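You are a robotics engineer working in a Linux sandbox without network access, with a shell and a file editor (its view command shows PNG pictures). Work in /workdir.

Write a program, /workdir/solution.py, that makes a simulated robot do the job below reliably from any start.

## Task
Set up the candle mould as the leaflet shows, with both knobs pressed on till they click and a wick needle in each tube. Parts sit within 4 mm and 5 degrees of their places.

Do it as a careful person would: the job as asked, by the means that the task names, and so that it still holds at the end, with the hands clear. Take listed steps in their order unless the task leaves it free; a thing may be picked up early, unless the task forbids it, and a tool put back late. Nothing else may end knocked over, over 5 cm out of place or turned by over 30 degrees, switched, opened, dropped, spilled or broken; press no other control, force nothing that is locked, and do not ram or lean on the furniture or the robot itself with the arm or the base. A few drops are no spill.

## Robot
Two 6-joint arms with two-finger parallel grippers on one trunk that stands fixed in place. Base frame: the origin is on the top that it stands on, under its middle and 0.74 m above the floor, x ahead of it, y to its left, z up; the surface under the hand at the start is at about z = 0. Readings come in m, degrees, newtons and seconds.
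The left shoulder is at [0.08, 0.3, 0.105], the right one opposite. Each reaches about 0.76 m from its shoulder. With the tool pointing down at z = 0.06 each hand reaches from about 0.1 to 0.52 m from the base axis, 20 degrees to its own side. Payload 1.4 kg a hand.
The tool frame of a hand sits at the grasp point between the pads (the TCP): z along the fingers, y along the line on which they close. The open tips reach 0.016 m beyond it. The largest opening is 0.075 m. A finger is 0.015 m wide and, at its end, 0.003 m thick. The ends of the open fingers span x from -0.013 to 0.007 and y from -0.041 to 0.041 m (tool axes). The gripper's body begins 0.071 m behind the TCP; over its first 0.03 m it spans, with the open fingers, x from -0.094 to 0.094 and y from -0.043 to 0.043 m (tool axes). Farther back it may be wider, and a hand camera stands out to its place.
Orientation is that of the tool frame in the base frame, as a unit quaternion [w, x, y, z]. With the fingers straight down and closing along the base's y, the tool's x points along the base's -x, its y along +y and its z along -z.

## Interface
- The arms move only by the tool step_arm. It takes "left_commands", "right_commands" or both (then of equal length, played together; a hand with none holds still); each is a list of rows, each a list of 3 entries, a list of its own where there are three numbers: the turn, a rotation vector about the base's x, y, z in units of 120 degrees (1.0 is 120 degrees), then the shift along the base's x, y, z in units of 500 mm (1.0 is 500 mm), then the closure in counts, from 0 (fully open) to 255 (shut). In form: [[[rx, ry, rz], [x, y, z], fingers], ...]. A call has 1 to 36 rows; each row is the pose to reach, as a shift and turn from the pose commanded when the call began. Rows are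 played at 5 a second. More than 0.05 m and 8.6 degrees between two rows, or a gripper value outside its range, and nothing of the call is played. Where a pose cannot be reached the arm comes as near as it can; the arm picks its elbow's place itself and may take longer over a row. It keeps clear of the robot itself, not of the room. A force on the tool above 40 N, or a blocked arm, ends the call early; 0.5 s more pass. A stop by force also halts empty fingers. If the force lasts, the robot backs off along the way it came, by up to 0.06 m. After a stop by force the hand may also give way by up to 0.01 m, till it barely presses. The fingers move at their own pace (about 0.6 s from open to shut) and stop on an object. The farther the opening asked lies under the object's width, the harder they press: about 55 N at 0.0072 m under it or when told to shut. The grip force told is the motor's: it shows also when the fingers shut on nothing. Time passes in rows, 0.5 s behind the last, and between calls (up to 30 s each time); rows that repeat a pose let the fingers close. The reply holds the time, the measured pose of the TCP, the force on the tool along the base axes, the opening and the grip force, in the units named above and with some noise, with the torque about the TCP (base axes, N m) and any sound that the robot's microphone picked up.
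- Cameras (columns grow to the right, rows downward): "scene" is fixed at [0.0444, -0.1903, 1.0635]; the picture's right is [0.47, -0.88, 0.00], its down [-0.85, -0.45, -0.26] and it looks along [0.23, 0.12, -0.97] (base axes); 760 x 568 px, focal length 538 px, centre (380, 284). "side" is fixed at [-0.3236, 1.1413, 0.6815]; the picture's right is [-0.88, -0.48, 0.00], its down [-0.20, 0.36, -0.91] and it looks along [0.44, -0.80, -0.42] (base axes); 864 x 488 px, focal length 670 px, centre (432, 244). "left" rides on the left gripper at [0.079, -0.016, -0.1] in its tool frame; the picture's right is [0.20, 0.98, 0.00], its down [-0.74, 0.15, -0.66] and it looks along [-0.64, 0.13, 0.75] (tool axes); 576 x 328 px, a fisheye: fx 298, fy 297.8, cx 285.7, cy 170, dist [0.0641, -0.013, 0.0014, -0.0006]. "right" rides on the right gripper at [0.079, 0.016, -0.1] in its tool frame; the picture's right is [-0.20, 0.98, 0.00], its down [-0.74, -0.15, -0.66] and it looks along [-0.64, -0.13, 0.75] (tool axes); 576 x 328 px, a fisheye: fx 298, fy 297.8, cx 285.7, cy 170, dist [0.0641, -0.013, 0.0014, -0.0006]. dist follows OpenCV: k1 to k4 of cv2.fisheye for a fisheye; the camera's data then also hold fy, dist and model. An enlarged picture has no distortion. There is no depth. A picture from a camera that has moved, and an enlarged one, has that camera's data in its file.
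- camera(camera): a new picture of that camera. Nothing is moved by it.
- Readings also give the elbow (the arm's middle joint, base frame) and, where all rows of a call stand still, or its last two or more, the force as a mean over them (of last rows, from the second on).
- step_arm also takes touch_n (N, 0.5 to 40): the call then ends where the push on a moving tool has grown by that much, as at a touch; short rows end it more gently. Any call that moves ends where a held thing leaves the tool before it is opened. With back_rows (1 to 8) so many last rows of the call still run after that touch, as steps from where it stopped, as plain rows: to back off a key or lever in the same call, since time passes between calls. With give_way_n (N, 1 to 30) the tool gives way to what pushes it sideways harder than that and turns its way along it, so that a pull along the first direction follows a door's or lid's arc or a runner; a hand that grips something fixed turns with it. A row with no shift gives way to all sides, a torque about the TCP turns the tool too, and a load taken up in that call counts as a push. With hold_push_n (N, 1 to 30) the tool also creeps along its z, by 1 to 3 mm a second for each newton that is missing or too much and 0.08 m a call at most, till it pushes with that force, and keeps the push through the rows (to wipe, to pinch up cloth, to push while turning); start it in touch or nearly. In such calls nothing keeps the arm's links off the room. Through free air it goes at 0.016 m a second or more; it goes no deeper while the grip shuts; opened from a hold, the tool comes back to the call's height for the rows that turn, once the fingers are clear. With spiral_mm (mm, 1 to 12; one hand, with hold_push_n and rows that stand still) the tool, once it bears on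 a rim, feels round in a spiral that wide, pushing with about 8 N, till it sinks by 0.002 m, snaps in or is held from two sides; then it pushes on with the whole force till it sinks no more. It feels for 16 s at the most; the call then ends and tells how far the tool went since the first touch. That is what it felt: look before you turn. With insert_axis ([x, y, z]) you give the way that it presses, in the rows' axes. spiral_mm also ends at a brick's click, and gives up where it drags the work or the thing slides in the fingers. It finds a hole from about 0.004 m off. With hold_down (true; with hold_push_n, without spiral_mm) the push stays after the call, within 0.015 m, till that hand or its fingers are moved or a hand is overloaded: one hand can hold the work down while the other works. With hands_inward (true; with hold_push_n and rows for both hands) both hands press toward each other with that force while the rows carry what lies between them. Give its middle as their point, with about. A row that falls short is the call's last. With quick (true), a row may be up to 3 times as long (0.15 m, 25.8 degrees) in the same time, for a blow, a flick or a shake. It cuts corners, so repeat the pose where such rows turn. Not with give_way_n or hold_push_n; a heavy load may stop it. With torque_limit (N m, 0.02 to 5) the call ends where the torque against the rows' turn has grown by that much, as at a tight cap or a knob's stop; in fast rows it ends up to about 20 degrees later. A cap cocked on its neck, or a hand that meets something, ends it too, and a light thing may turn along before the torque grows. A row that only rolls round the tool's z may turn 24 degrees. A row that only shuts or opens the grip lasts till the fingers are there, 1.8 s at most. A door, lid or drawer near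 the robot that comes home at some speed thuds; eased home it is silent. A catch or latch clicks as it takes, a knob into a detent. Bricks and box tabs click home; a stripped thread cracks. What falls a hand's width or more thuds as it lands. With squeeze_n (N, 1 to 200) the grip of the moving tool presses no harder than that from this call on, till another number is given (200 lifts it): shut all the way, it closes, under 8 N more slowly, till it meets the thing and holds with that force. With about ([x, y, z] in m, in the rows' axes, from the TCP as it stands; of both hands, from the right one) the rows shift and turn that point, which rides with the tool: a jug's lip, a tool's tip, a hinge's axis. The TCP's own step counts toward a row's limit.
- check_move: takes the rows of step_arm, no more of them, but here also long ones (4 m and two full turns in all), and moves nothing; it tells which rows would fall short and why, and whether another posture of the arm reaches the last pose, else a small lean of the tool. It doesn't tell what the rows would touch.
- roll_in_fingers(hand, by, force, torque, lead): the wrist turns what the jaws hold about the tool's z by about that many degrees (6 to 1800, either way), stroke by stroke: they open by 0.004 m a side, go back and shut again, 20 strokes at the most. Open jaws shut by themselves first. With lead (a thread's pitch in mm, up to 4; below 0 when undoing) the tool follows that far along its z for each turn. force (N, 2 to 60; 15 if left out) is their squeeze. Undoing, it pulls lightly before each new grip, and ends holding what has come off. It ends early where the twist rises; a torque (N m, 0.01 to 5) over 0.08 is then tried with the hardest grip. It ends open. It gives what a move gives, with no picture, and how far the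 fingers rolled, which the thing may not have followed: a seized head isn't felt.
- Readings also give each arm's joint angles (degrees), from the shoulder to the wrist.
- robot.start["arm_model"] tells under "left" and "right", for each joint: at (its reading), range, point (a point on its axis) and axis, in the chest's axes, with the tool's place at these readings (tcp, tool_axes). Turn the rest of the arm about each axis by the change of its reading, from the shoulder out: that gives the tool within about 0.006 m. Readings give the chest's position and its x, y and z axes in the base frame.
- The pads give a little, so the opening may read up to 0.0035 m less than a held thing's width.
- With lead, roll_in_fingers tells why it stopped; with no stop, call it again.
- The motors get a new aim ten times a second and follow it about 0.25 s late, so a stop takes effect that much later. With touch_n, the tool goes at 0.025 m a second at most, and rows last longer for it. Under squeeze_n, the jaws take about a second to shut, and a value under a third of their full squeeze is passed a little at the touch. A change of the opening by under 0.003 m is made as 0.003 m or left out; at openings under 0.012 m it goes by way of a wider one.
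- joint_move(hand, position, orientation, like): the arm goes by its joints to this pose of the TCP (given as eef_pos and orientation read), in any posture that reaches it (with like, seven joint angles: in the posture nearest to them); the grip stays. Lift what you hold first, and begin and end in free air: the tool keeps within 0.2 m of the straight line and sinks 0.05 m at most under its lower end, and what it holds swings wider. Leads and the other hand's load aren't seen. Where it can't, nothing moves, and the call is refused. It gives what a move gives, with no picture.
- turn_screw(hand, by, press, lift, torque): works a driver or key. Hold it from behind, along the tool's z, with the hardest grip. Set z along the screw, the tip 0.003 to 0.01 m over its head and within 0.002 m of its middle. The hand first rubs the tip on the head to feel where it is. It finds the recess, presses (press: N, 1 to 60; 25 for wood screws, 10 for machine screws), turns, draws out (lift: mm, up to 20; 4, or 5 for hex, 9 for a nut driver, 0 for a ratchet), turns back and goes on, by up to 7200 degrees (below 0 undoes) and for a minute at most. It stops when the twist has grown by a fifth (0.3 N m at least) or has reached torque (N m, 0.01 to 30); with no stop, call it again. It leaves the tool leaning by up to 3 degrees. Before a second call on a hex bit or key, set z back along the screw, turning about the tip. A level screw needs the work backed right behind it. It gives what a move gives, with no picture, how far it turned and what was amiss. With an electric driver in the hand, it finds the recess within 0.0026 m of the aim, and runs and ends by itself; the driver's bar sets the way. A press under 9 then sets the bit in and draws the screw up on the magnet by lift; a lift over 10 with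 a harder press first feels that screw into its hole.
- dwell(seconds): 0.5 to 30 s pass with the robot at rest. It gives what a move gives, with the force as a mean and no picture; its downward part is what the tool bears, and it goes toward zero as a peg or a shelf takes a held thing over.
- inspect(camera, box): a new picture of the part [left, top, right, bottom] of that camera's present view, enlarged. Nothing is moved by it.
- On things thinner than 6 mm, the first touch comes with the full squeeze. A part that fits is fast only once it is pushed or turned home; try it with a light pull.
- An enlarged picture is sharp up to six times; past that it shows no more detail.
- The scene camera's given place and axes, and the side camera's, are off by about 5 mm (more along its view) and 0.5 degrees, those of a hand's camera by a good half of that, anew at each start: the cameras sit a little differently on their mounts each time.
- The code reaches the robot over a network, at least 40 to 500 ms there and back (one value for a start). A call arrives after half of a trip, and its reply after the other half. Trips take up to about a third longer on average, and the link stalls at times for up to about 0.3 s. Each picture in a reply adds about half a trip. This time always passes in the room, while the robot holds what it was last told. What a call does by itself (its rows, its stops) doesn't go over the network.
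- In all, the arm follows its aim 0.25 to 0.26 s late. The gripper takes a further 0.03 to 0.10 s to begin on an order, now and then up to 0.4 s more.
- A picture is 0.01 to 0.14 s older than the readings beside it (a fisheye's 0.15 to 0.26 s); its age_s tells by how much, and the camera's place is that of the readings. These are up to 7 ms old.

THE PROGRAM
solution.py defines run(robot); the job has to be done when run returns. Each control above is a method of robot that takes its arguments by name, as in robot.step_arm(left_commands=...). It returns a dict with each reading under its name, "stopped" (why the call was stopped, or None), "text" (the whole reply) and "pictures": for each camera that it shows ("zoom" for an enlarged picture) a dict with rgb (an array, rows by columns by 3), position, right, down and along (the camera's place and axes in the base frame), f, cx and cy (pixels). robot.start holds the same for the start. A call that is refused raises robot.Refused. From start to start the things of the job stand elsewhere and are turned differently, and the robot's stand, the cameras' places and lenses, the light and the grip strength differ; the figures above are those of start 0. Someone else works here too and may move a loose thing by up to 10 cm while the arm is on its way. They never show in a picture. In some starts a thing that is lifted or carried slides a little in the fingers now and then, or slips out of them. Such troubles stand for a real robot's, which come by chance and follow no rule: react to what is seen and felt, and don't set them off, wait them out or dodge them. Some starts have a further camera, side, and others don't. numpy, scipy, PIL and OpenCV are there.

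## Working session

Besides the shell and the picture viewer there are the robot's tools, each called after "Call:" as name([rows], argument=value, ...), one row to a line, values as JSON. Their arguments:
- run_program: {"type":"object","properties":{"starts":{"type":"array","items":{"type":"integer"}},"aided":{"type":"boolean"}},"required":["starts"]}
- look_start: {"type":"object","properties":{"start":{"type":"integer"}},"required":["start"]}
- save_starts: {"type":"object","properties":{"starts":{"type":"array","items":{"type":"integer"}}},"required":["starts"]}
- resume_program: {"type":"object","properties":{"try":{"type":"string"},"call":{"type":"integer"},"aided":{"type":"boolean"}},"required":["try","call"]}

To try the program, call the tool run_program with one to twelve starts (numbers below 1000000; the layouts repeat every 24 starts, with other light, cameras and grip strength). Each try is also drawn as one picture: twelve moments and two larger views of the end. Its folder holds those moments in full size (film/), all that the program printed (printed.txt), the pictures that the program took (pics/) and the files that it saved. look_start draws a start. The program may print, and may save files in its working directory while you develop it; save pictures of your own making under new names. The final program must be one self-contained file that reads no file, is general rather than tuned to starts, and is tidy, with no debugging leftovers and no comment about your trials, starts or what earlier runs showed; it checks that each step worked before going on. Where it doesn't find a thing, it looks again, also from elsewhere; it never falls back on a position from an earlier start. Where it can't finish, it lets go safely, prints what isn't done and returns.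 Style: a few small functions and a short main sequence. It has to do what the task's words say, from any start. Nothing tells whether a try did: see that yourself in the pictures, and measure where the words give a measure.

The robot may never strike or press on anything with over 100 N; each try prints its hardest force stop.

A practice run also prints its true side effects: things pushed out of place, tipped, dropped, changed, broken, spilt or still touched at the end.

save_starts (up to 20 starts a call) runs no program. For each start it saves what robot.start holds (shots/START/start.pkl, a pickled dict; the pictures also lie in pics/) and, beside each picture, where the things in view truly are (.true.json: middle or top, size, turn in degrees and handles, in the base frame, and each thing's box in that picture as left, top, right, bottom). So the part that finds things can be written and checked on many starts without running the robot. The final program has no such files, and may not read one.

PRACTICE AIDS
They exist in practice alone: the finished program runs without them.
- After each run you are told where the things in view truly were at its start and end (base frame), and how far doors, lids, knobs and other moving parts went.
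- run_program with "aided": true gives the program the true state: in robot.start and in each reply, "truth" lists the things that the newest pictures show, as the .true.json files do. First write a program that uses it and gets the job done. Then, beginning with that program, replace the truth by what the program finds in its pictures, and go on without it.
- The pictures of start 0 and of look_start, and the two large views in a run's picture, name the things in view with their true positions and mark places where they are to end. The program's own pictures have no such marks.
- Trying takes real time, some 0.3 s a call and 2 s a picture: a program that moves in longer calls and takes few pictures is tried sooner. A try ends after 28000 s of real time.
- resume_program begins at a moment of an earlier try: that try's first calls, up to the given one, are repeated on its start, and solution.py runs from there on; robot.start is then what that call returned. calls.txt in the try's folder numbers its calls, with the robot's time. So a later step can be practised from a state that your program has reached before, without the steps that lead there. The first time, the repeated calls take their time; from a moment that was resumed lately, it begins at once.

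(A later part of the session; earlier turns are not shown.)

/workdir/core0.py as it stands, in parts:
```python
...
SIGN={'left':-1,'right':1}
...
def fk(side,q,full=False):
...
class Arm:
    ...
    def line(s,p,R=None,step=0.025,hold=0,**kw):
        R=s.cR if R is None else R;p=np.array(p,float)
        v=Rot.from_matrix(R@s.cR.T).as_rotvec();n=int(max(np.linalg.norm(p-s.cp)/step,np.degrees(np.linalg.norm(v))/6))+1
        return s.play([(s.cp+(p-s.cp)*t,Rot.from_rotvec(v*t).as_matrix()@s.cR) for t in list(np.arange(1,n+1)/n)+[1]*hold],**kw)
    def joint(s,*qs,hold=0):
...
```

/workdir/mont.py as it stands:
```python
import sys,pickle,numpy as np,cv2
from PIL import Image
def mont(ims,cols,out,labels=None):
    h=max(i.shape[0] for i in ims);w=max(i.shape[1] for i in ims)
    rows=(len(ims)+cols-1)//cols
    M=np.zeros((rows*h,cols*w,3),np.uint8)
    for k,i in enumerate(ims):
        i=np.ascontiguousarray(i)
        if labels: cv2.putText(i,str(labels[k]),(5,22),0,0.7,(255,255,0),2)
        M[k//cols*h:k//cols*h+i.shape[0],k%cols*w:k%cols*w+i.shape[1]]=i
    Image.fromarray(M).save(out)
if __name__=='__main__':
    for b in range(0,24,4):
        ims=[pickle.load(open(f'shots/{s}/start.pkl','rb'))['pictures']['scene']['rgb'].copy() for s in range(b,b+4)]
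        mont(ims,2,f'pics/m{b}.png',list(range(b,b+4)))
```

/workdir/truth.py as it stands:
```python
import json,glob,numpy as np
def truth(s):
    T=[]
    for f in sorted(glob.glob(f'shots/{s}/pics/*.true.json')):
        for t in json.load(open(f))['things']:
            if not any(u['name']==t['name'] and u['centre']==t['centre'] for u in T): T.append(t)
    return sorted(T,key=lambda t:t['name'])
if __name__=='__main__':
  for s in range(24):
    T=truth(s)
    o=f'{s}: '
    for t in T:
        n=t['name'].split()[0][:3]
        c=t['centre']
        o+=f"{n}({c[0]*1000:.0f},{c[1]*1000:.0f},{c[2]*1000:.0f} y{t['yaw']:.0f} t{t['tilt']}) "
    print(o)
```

```bash
cd /workdir; ls runs; d=$(ls -d runs/* | tail -1); cat $d/printed.txt; ls $d . 
```

```text
003_start0
004_start0
005_start20
005_start3
left 6
0 1 [-1.1 -0.5  0.2] [-0.16 -0.08 -0.02  0.27 -0.43  0.05] [ 1.1 -0.8  1.2]
0 1 [-0.9 -0.4  0.5] [-0.16 -0.27  0.1   0.04 -0.38  0.04] [ 0.7 -0.7 -0.2]
0 1 [-1.6 -0.5  0.4] [ 0.04 -0.37  0.13  0.11 -0.33  0.12] [-0.3  1.3  0.4]
0 1 [-2.  -0.1 -0.7] [-0.06 -0.26  0.26  0.18 -0.28  0.11] [-0.4  0.2 -0.3]
0 1 [-2.5  0.6 -0.8] [-0.06 -0.35  0.38  0.24 -0.23  0.1 ] [-0.3  0.3 -0.1]
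0 1 [-3.   0.3 -1.2] [ 0.04 -0.45  0.41  0.21 -0.18  0.19] [-0.6 -0.3 -1.4]
0 -1 [-2.1  0.4 -1.2] [-0.16 -0.25  0.38  0.14 -0.33  0.1 ] [-0.3  0.3  0.4]
0 -1 [-1.2  0.3 -1.2] [-0.16 -0.06  0.26  0.08 -0.28  0.01] [-0.2  1.  -0.9]
0 -1 [-0.5  0.1 -0.7] [-0.16  0.03  0.13  0.01 -0.33 -0.08] [0.1 1.1 0.7]
0 -1 [ 0.5 -0.6 -0.9] [-0.16  0.23  0.   -0.06 -0.38 -0.16] [ 0.2 -0.7  0.1]
0 -1 [ 1.2 -0.8  0. ] [-0.16  0.22 -0.12 -0.13 -0.43 -0.15] [0.4 0.2 1. ]
0 -1 [ 1.2 -0.5  0.6] [-0.27  0.11 -0.15 -0.2  -0.48 -0.24] [ 0.9 -0.6  0. ]
0 -1 [ 1.1 -0.5  0.5] [-0.27  0.1  -0.07 -0.27 -0.54 -0.34] [ 1.1  0.9 -0.7]
0 -1 [ 1.6 -0.5  1. ] [-0.38  0.1  -0.2  -0.24 -0.59 -0.43] [0.2 0.5 0.4]
0 -1 [ 1.6 -0.6  0.6] [-0.29  0.19 -0.22 -0.21 -0.54 -0.42] [ 0.4 -0.2 -0.6]
0 -1 [ 2.2 -0.7  1.1] [-0.4   0.18 -0.24 -0.29 -0.6  -0.41] [ 0.3 -1.2  0. ]
0 3 [-0.6 -0.4  1.1] [-0.07 -0.3   0.03 -0.07 -0.44 -0.14] [ 0.3 -0.2  0.1]
0 3 [-2.6 -0.1 -0.8] [ 0.04 -0.37  0.4   0.14 -0.28  0.14] [-0.9 -0.1 -1.1]
0 -3 [ 0.2 -0.1 -0.6] [-0.27  0.1   0.03 -0.07 -0.44 -0.14] [-0.1 -0.5 -0.4]
0 -3 [ 1.8 -0.3  1.1] [-0.3   0.08 -0.14 -0.29 -0.5  -0.31] [ 0.  -0.3  0.8]
0 10 [-2.8  0.9 -2.8] [-0.06 -0.45  0.81 -0.09 -0.08  0.09] [-0.9 -0.1 -0.7]
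0 -10 [1.4 0.1 0.4] [-0.4  -0.02  0.06 -0.39 -0.5  -0.31] [0.5 0.  0.1]
1 1 [ 1.3 -0.9  0.4] [-0.15  0.07  0.   -0.51 -0.27 -0.1 ] [-0.1  0.   0.8]
1 1 [ 0.9 -0.3  0.3] [-0.2   0.05  0.05 -0.34 -0.25 -0.08] [-0.4  0.1 -0.9]
1 1 [ 1.2 -0.1  0.3] [-0.15  0.03 -0.   -0.26 -0.12  0.04] [ 0.4 -0.5  1.1]
1 1 [ 1.2 -0.3  0.4] [-0.09  0.02 -0.06 -0.28 -0.1   0.05] [-0.4 -0.4 -0.4]
1 1 [ 1.7 -0.5  0.6] [-0.14  0.1  -0.11 -0.31 -0.07  0.07] [ 0.5 -0.5  0.5]
1 1 [ 1.9 -0.2  0.7] [-0.19  0.18 -0.16 -0.33 -0.04 -0.01] [-0.6  0.5  0.3]
1 -1 [1.7 0.4 0.7] [-0.34  0.1  -0.11 -0.31 -0.17 -0.23] [ 0.6 -1.1  0.1]
1 -1 [1.5 0.6 0.6] [-0.39  0.02 -0.06 -0.28 -0.3  -0.35] [ 0.3 -0.1  0.1]
1 -1 [0.9 0.4 0.6] [-0.35 -0.07 -0.   -0.26 -0.42 -0.36] [ 0.   0.3 -0.1]
1 -1 [0.7 0.2 0.6] [-0.3  -0.15  0.05 -0.24 -0.45 -0.38] [-0.1 -0.5  0.3]
1 -1 [ 0.1 -0.1  0.7] [-0.25 -0.23  0.1  -0.21 -0.47 -0.3 ] [0.5 0.1 0. ]
1 -1 [-0.1  0.2  0.5] [-0.3  -0.32  0.16 -0.19 -0.5  -0.31] [-0.6  0.1 -0.5]
1 -1 [-0.3  0.7  0.5] [-0.34 -0.31  0.22 -0.16 -0.52 -0.43] [-0.5  0.1 -0.5]
1 -1 [-0.7  0.9  0.5] [-0.39 -0.39  0.27 -0.14 -0.54 -0.44] [-0.2  0.1 -0.7]
1 -1 [-1.1  0.3  0.1] [-0.24 -0.38  0.33 -0.12 -0.47 -0.36] [-1.5  0.1 -1.2]
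1 -1 [-1.   0.4 -0.9] [-0.18 -0.27  0.39 -0.1  -0.49 -0.27] [-0.5  0.  -0.2]
1 3 [-0.4 -0.8 -0.9] [ 0.16 -0.01  0.22 -0.16 -0.12  0.17] [-0.4 -0.5 -0.3]
1 3 [ 0.6 -0.5 -0.1] [ 0.    0.05  0.05 -0.24 -0.05  0.12] [-0.3  0.1  0.3]
1 -3 [ 0.1  1.4 -0.1] [-0.44 -0.21  0.22 -0.16 -0.32 -0.33] [ 0.2  0.4 -0.4]
1 -3 [-1.3  0.7 -0.3] [-0.28 -0.37  0.39 -0.1  -0.49 -0.37] [-0.5 -0.4 -0.6]
1 10 [ 1.2 -0.5  0.6] [ 0.01  0.18 -0.16 -0.13 -0.04  0.09] [0.5 0.2 0.5]
1 -10 [-1.7  0.7  0. ] [-0.28 -0.47  0.39  0.1  -0.49 -0.27] [-1.2  0.7 -2. ]
2 1 [-1.   0.3 -1.2] [-0.18 -0.23  0.46 -0.21 -0.39 -0.27] [-1.   0.2  0. ]
2 1 [-0.5  0.4 -1.4] [-0.28 -0.29  0.53 -0.33 -0.49 -0.27] [ 0.1  0.7 -0.7]
2 1 [-0.4  0.3 -1.4] [-0.18 -0.35  0.61 -0.44 -0.39 -0.27] [ 0.2 -0.2  0.2]
2 1 [ 0.1  0.1 -0.9] [-0.28 -0.31  0.58 -0.56 -0.39 -0.27] [ 0.5  0.6 -1. ]
2 1 [-0.2  0.1 -0.5] [-0.28 -0.37  0.46 -0.37 -0.39 -0.27] [-1.2  0.8 -0.7]
2 1 [-0.3  0.  -0.2] [-0.18 -0.33  0.43 -0.39 -0.39 -0.27] [-0.4  0.2 -0.4]
2 -1 [0.1 0.1 0. ] [-0.28 -0.17  0.16 -0.17 -0.39 -0.17] [ 0.1  0.5 -0.8]
2 -1 [ 0.  -0.1  0.7] [-0.18 -0.11 -0.12  0.04 -0.39 -0.17] [ 0.5 -0.1 -0.4]
2 -1 [-0.3 -0.2  0.1] [-0.18 -0.05  0.01  0.06 -0.39 -0.17] [0.7 0.6 0.5]
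2 -1 [-0.3 -0.2  1. ] [-0.18  0.01 -0.27  0.27 -0.39 -0.17] [0.3 0.5 0.3]
2 -1 [ 0.2 -0.3  0.7] [-0.18  0.07 -0.14  0.09 -0.39 -0.17] [ 0.5  0.6 -0.1]
2 -1 [-0.5 -0.4 -0.4] [-0.18  0.13 -0.01  0.   -0.39 -0.17] [0.4 0.2 0.7]
2 -1 [-0.5 -0.4  0.5] [-0.18  0.19 -0.28  0.22 -0.39 -0.17] [ 0.1 -0.6  0. ]
2 -1 [-0.5 -0.2  0.4] [-0.18  0.04 -0.15  0.23 -0.39 -0.17] [0.1 0.2 0.4]
2 -1 [-0.2 -0.4  0.1] [-0.18  0.1  -0.22  0.25 -0.39 -0.17] [ 0.7 -0.2  0.1]
2 -1 [-0.2  0.1 -0.3] [-0.18  0.15 -0.09  0.16 -0.39 -0.17] [ 0.5 -0.5  0.9]
2 3 [-0.3  0.3 -2.8] [-0.18 -0.01  0.62 -0.28 -0.39 -0.17] [ 0.1  0.2 -0.7]
2 3 [ 0.  -0.1 -1.6] [-0.18 -0.19  0.63 -0.53 -0.39 -0.17] [ 0.   0.7 -1. ]
2 -3 [-0.5 -0.3 -0.3] [-0.18 -0.01  0.12  0.02 -0.39 -0.17] [-0.8  0.5 -1.1]
2 -3 [-0.1 -0.2  0.3] [-0.18  0.05 -0.09  0.06 -0.39 -0.17] [ 0.1 -0.2 -0.4]
2 10 [ 0.1  0.3 -1.4] [-0.28 -0.43  0.63 -0.59 -0.39 -0.17] [-0.6 -0.8 -0.8]
2 -10 [-0.1  0.  -0.2] [-0.28  0.15 -0.09  0.16 -0.39 -0.17] [ 0.4 -0.7  0.5]
right 6
.:
core0.py
exp1.py
kin0.py
mont.py
pics
runs
shots
solution.py
start0
t.py
truth.py

runs/005_start3:
calls.txt
exp1_99_228.pkl
film
film.png
pics
printed.txt
solution.py
```

```bash
cd /workdir
python3 -c "
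from mont import *
import glob
B,T,log=pickle.load(open(glob.glob('runs/005_start3/*.pkl')[0],'rb'))
z=[l[2]['rgb'] for l in log if l[0]=='zoom']
print(len(z))
mont([z[i] for i in (2,3,7,5)],2,'pics/a.png')
mont([l[2]['rgb'] for l in log if l[0]=='hand'],3,'pics/b.png')
mont(z[12:],2,'pics/c.png')
"
```

```text
21
```

View /workdir/pics/a.png

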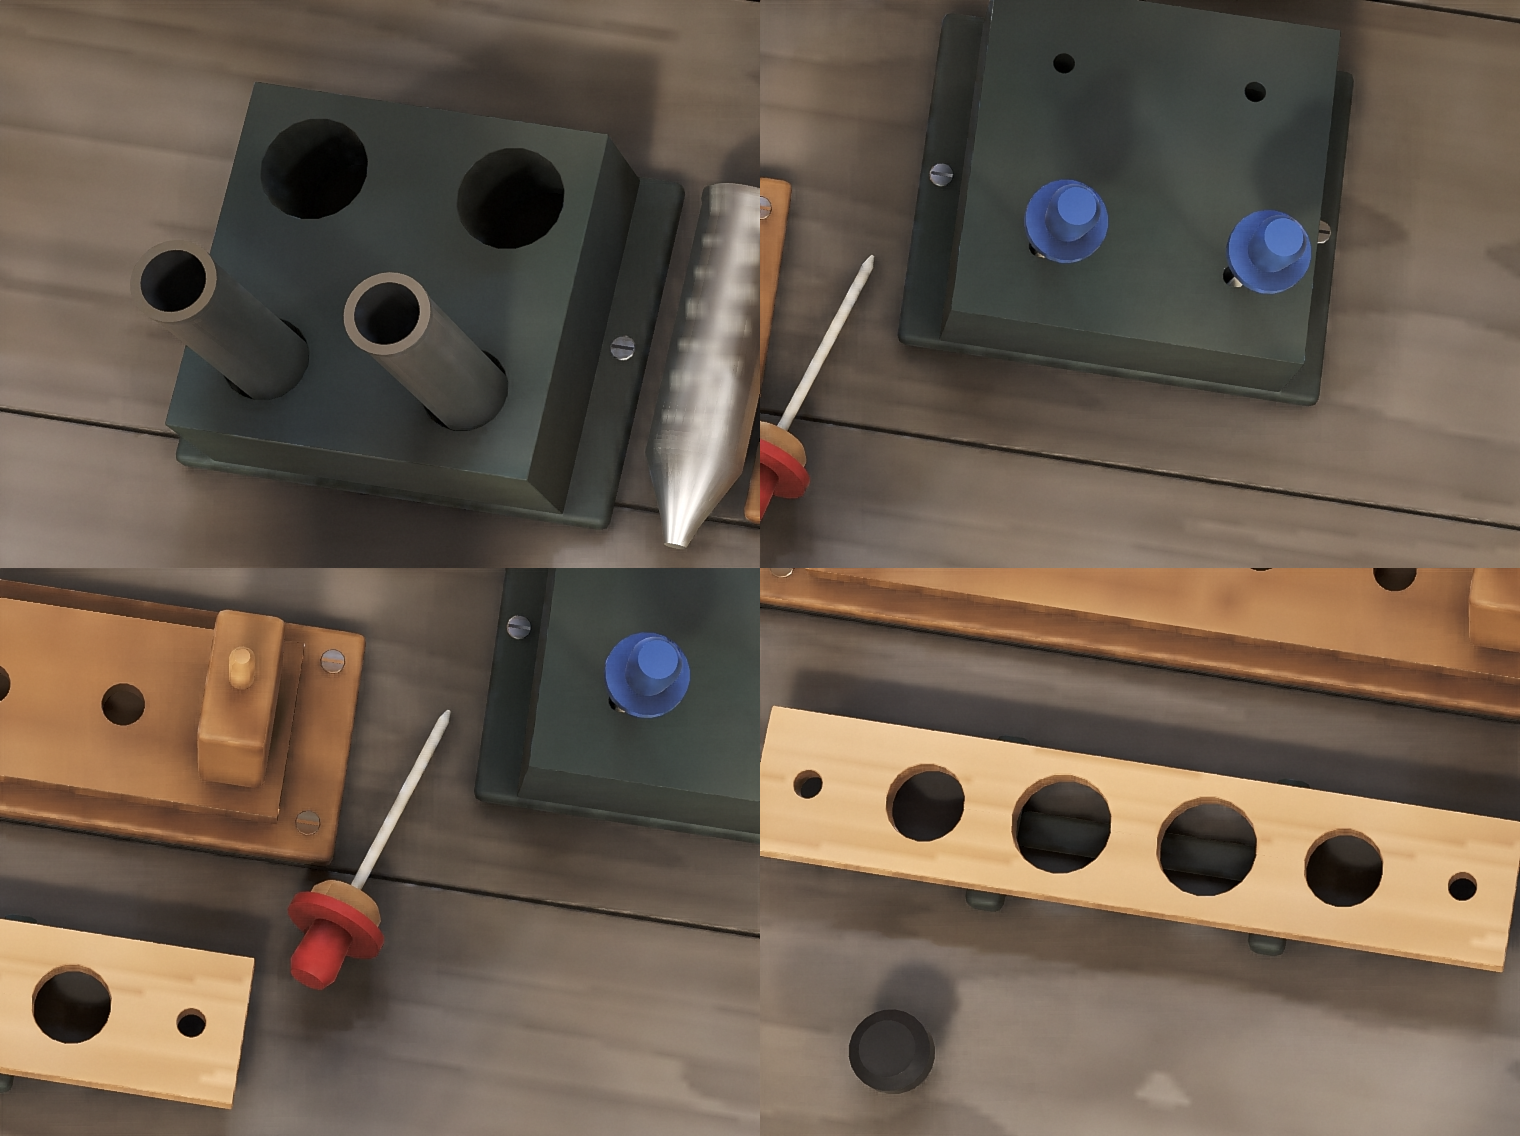

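View /workdir/pics/b.png

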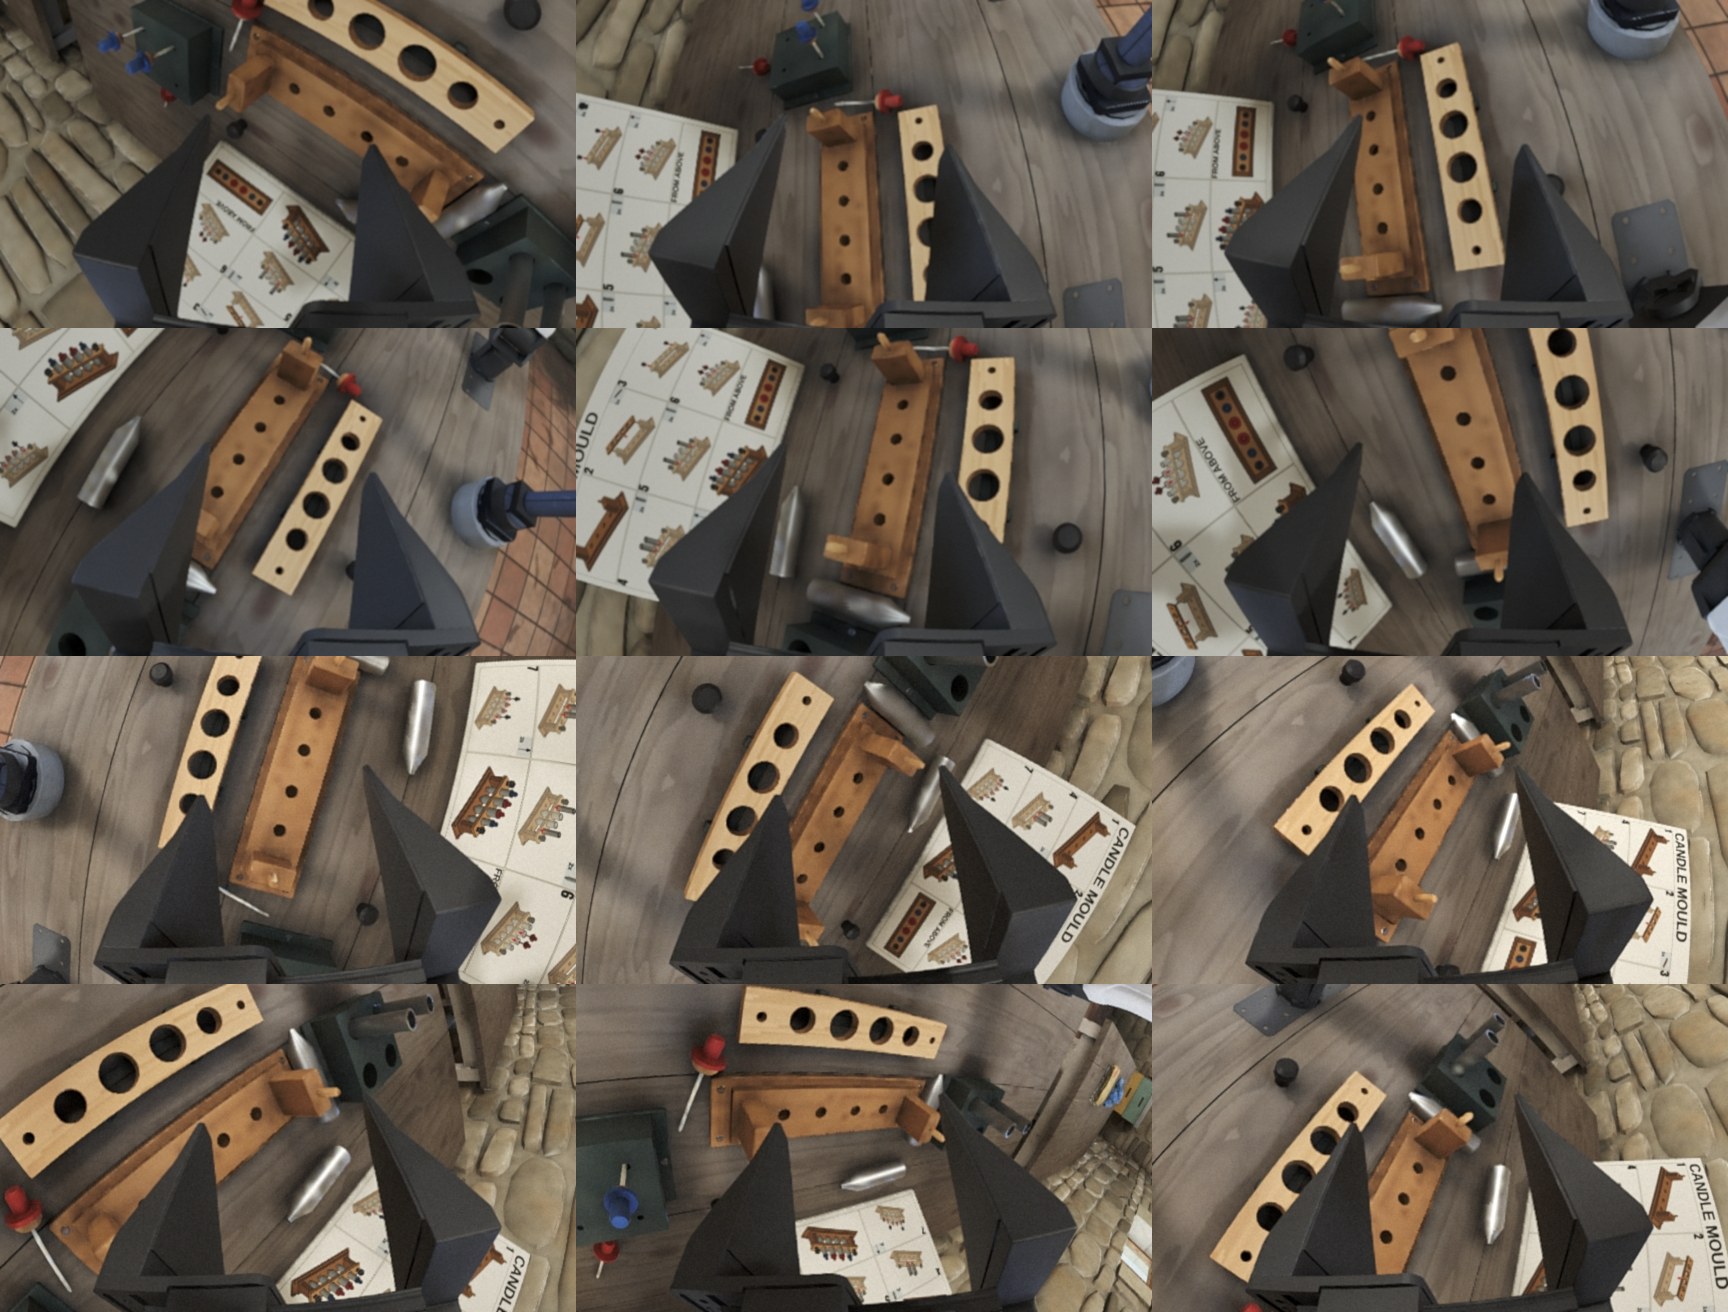

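View /workdir/pics/c.png

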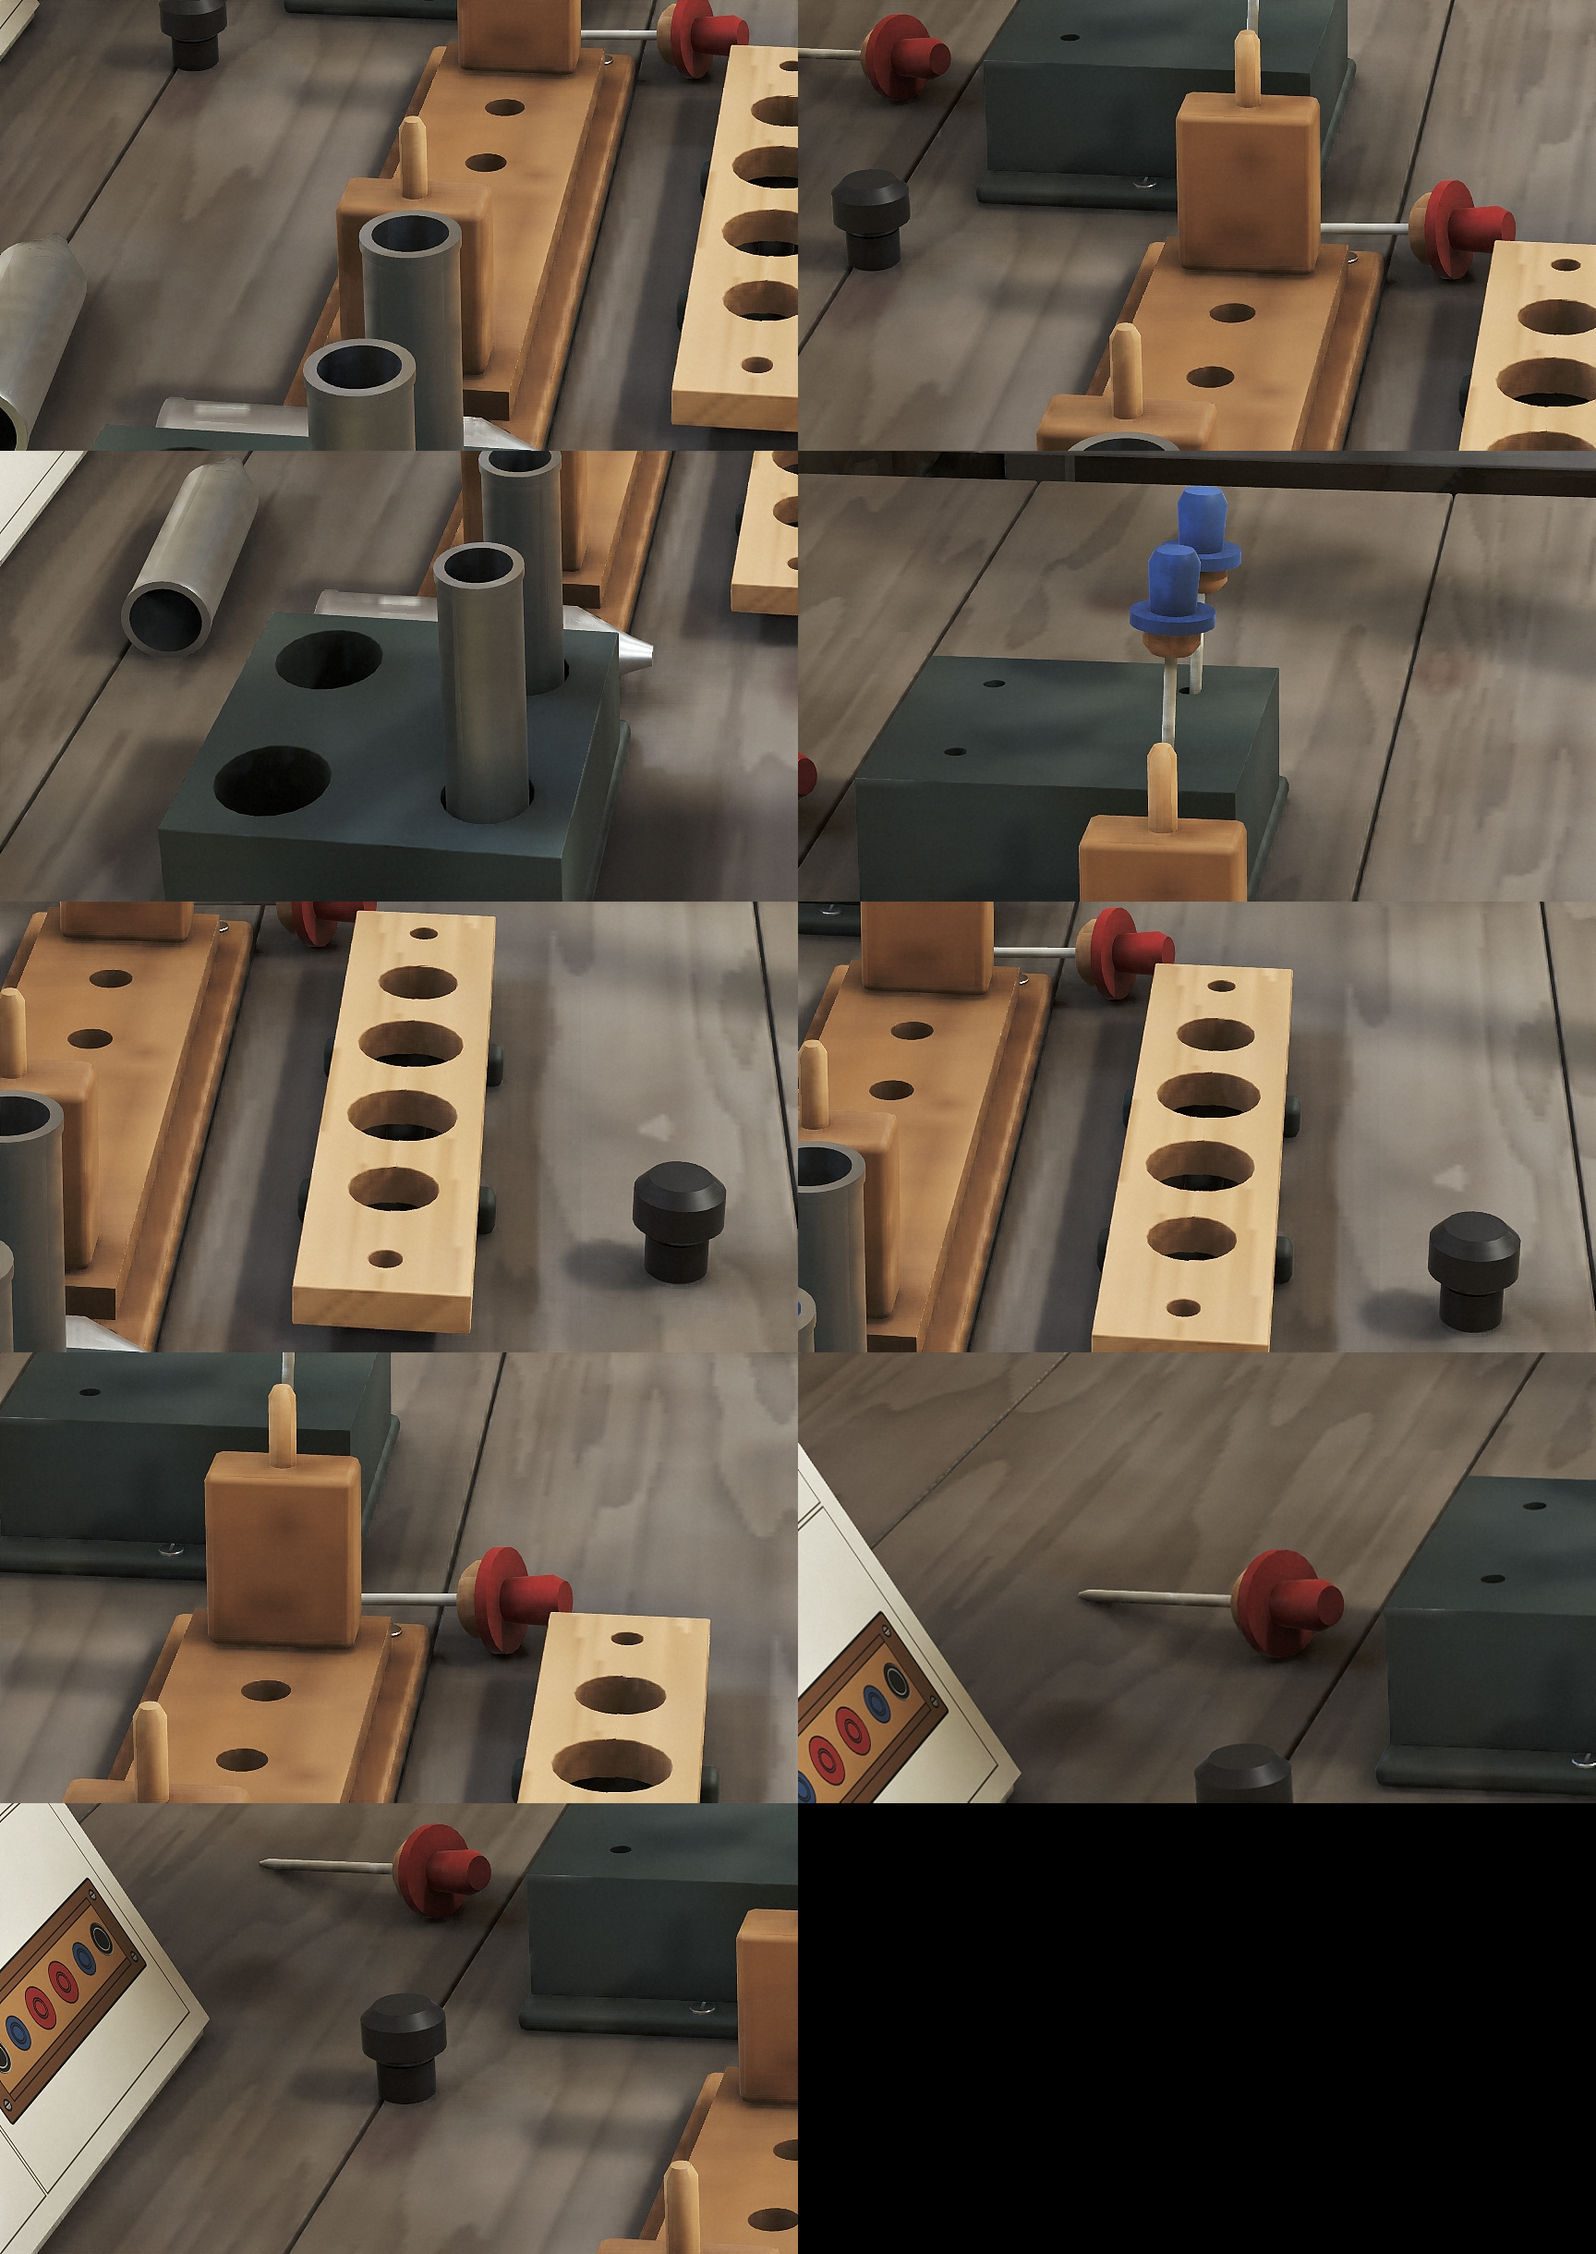

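```bash
cd /workdir; cat > t.py <<'E'
import pickle,glob,numpy as np
from scipy.optimize import least_squares
from scipy.spatial.transform import Rotation as Rot
np.set_printoptions(precision=1,suppress=True,linewidth=200)
B,T,log=pickle.load(open(glob.glob('runs/005_start3/*.pkl')[0],'rb'))
z=[l[2] for l in log if l[0]=='zoom']
def sc(i,u,v): return (i,u,v)
def sd(u,v):
    u*=1728/1624;v*=1728/1624;return (12+int(v//488)*2+int(u//864),u%864,v%488)
def a(u,v): return ([2,3,7,5][int(v//568)*2+int(u//760)],u%760,v%568)
P={'slimL':[a(173,282),sd(487,575),sd(365,370)],'slimR':[a(387,313),sd(527,468),sd(417,236)],
'thickholeL':[a(314,169),sd(277,794)],'thickholeR':[a(510,198),sd(334,670)],
'th_farL':[a(255,82),sd(162,843)],'th_farR':[a(607,133),sd(271,624)],'th_nearR':[a(527,480),sd(629,644)],'th_nearL':[a(167,425),sd(573,874)],
'nh_holeL':[a(1064,63),sd(971,765)],'nh_holeR':[a(1255,91),sd(1011,695)],'nh_nearL':[a(950,312),sd(1256,807)],'nh_nearR':[a(1305,362),sd(1301,680)],'nh_farR':[a(1340,30),sd(951,667)],
'blueL':[a(1077,206),sd(1195,561)],'blueR':[a(1283,238),sd(1224,499)],'nh_screw':[a(941,174),sd(1164,185)],
'hole4':[a(123,704),sd(1254,318)],'pegR':[a(241,656),sd(1269,33)],'screwR':[a(307,822),sd(1374,262)],'topR':[a(279,818),sd(1371,249)],
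'pl_h0':[a(808,784),sd(392,1280)],'pl_h1':[a(925,802),sd(400,1209)],'pl_h2':[a(1061,823),sd(409,1134)],'pl_h3':[a(1207,846),sd(418,1060)],'pl_h4':[a(1344,867),sd(425,999)],'pl_h5':[a(1462,886),sd(431,949)],
'knob':[a(887,1046),sd(691,1194)],'postR_nl':[a(200,730+8),sd(1340,124)],'postR_fl':[a(218,612),sd(1198,120)],'postR_nr':[a(266,748),sd(1341,102)]}
known={'slimL':[.308,.392,.126],'slimR':[.308,.328,.126],'knob':[.147,.164,.03],'pl_h0':[None,None,.024],'pl_h5':[None,None,.024]}
names=list(P)
def pr(x,i,X):
    c=z[i];e=x[:6] if i<12 else x[6:12]
    R=Rot.from_rotvec(e[:3]).as_matrix()@np.array([c['right'],c['down'],c['along']]).T
    d=(X-c['position']-e[3:])@R;return np.array([c['cx'],c['cy']])+c['f']*d[:2]/d[2]
def res(x):
    X=x[12:].reshape(-1,3);r=list(x[:12]/np.tile([.009]*3+[.006]*3,2))
    for n,Y in zip(names,X):
        for i,u,v in P[n]: r+=list((pr(x,i,Y)-[u,v])/1.5)
        for k,w in enumerate(known.get(n,[])):
            if w is not None: r.append((Y[k]-w)/3e-4)
    r.append(((X[names.index('pl_h0')]+X[names.index('pl_h5')])[1]/2-.1)/3e-4)
    return np.array(r)
s=least_squares(res,np.r_[np.zeros(12),np.tile([.3,.1,.03],len(P))],loss='soft_l1')
print(s.x[:12]*1000,np.abs(s.fun).max())
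for n,X in zip(names,s.x[12:].reshape(-1,3)): print(n,(X-B)*1000)
pickle.dump(s.x[:12],open('cam3.pkl','wb'))
print([round(z[i]['f']) for i in range(21)])
E
python3 t.py
```

```text
[-0.5  0.5  2.3 -4.1 -2.7 -0.8 -1.6 -3.2 -2.4  1.3 -1.2  3.3] 2.94858027851429
slimL [-32.1 292.  126. ]
slimR [-32.  228.  125.9]
thickholeL [ 32.1 291.8  49.5]
thickholeR [ 32.1 227.8  49.9]
th_farL [ 57.7 317.3  49.6]
th_farR [ 59.3 202.5  49.1]
th_nearR [-57.9 202.1  49.2]
th_nearL [-58.  317.4  48.8]
nh_holeL [  71.3 -229.1   50.1]
nh_holeR [  70.9 -293.1   50.5]
nh_nearL [ -19.1 -202.7   49.9]
nh_nearR [ -18.9 -319.3   49.8]
nh_farR [  96.  -318.9   50.5]
blueL [   2.6 -233.1  115.6]
blueR [   2.2 -296.9  116.2]
nh_screw [  39.2 -195.8    9.4]
hole4 [-10.7 -69.6  20.1]
pegR [ -10.9 -108.2   99.2]
screwR [ -39.8 -135.5   10.9]
topR [ -40.7 -126.2   19.5]
pl_h0 [-112.4  108.1   23.9]
pl_h1 [-112.4   69.    23.7]
pl_h2 [-112.5   23.9   23.7]
pl_h3 [-112.7  -24.4   24.1]
pl_h4 [-112.7  -69.5   23.7]
pl_h5 [-112.9 -108.2   24. ]
knob [-193.    64.1   30.1]
postR_nl [-33.4 -98.9  73.6]
postR_fl [  9.9 -98.   73.3]
postR_nr [ -31.8 -119.6   72.7]
[3304, 3262, 3407, 3222, 3322, 3277, 3446, 3302, 3507, 3566, 3277, 3446, 2955, 3427, 2388, 3990, 3218, 3182, 3713, 4290, 3737]
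```

```bash
cd /workdir; cat > exp2.py <<'E'
def proj(c,P):
    d=np.array(P)-c['position'];z=d@c['along'];return np.array([c['cx']+c['f']*(d@c['right'])/z,c['cy']+c['f']*(d@c['down'])/z])
def run(robot):
    log=[]
    A={h:Arm(robot,h) for h in SIGN}
    up=np.radians([0,0,85,55,90,0]);park=np.radians([-85,0,85,55,90,0])
    for a in A.values():
        a.line(a.cp+[0,0,0.02]);u=up.copy();u[0]=a.q[0];a.joint(u,park,hold=2)
    a=A['left'];a.joint(up)
    def shot(cam):
        c=robot.start['pictures'][cam];P=a.p+a.R@[-0.01,0,-0.08]
        u,v=proj(c,P);w=c['f']*0.2/np.linalg.norm(P-c['position']);h=w*c['rgb'].shape[0]/c['rgb'].shape[1]
        log.append((cam,robot.inspect(camera=cam,box=[int(u-w),int(v-h),int(u+w),int(v+h)])['pictures']['zoom'],a.p.copy(),a.R.copy(),a.q.copy(),a.gap))
    for q in ([50,-40,140,-10,90,0],[50,-40,140,-10,90,90],[50,-40,140,-10,90,-90]):
        a.joint(np.radians(q),hold=3)
        for g in (0,200):
            a.grip=g;a.line(a.cp,hold=4)
            shot('scene')
            log.append(('left',robot.camera(camera='left')['pictures']['left'],a.p.copy(),a.R.copy(),a.q.copy(),a.gap))
    for g in (0,64,128,192,255):
        a.grip=g;a.line(a.cp,hold=4);print(g,a.gap)
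        log.append(('zoom',robot.inspect(camera='left',box=[140,20,430,310])['pictures']['zoom'],a.p.copy(),a.R.copy(),a.q.copy(),a.gap))
    log.append(('zoom',robot.inspect(camera='left',box=[0,0,576,328])['pictures']['zoom'],a.p.copy(),a.R.copy(),a.q.copy(),a.gap))
    pickle.dump(log,open('exp2.pkl','wb'))
E
cat core0.py exp2.py > solution.py; python3 -c "
from core0 import *
print(fk('left',np.radians([50,-40,140,-10,90,0]),True)[:3])"
```

```text
(array([0.28002675, 0.03778233, 0.27978039]), array([[ 7.15043139e-17,  7.66044443e-01,  6.42787610e-01],
       [-1.03852783e-16,  6.42787610e-01, -7.66044443e-01],
       [-1.00000000e+00,  0.00000000e+00,  9.69124504e-17]]), [array([0.06 , 0.3  , 0.105]), array([0.07285575, 0.28467911, 0.105     ]), array([-0.03622269,  0.41467373,  0.30723573]), array([0.12556489, 0.22186281, 0.32378039]), array([0.17313117, 0.16517552, 0.32378039]), array([0.17313117, 0.16517552, 0.32378039])])
```

Call:
run_program(starts=[3], aided=true)

```text
start 3: the program ran to its end; ended at 66 s after 37 calls; force stops 0; side effects: none; picture: runs/006_start3/film.png
truly, at the start (base frame, m): rack plate middle [0.228, 0.1, 0.018], turned -90.0 degrees; slim mould tube middle [0.308, 0.392, 0.067], turned -90.0 degrees; blue wick needle middle [0.346, -0.13, 0.062], turned -90.0 degrees; slim mould tube middle [0.308, 0.328, 0.067], turned -90.0 degrees; blue wick needle middle [0.346, -0.194, 0.062], turned -90.0 degrees; thick mould tube middle [0.335, 0.262, 0.016], turned 90.0 degrees; red wick needle middle [0.299, -0.059, 0.011], turned -110.0 degrees; thick mould tube middle [0.458, 0.2, 0.016], turned -175.0 degrees; red wick needle middle [0.52, -0.204, 0.011], turned -116.0 degrees; black knob middle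 [0.147, 0.164, 0.015], turned 153.0 degrees; black knob middle [0.463, -0.038, 0.015], turned 3.0 degrees; candle mould leaflet middle [0.633, 0.134, 0.133], turned -90.0 degrees
truly, at the end (base frame, m): rack plate middle [0.228, 0.1, 0.018], turned -90.0 degrees; slim mould tube middle [0.308, 0.392, 0.067], turned -90.0 degrees; blue wick needle middle [0.346, -0.13, 0.062], turned -90.0 degrees; slim mould tube middle [0.308, 0.328, 0.067], turned -90.0 degrees; blue wick needle middle [0.346, -0.194, 0.062], turned -90.0 degrees; thick mould tube middle [0.335, 0.262, 0.016], turned 90.0 degrees; red wick needle middle [0.299, -0.059, 0.011], turned -110.0 degrees; thick mould tube middle [0.458, 0.2, 0.016], turned -175.0 degrees; red wick needle middle [0.52, -0.204, 0.011], turned -116.0 degrees; black knob middle [0.147, 0.164, 0.015], turned 153.0 degrees; black knob middle [0.463, -0.038, 0.015], turned 3.0 degrees; candle mould leaflet middle [0.633, 0.134, 0.133], turned -90.0 degrees
0 0.0749
64 0.0558
128 0.038
192 0.0188
255 0.0
```

```bash
cd /workdir; python3 -c "
from mont import *
import glob
log=pickle.load(open(sorted(glob.glob('runs/*/exp2.pkl'))[-1],'rb'))
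z=[l[1]['rgb'] for l in log if l[0]=='scene']
mont([z[i] for i in (0,1,2,5)],2,'pics/a.png')
z=[l[1] for l in log if l[0]=='zoom'];print([(c['f'],c['cx'],c['cy'],c['rgb'].shape) for c in z])
mont([z[i]['rgb'] for i in (0,3,5)]+[np.array(Image.open('runs/004_start0/pics/004_zoom.png').convert('RGB'))],2,'pics/b.png')
"
```

```text
[(510.8, 289.4, 299.3, (576, 576, 3)), (510.8, 289.4, 299.3, (576, 576, 3)), (510.8, 289.4, 299.3, (576, 576, 3)), (510.8, 289.4, 299.3, (576, 576, 3)), (510.8, 289.4, 299.3, (576, 576, 3)), (186.5, 283.2, 295.7, (576, 576, 3))]
```

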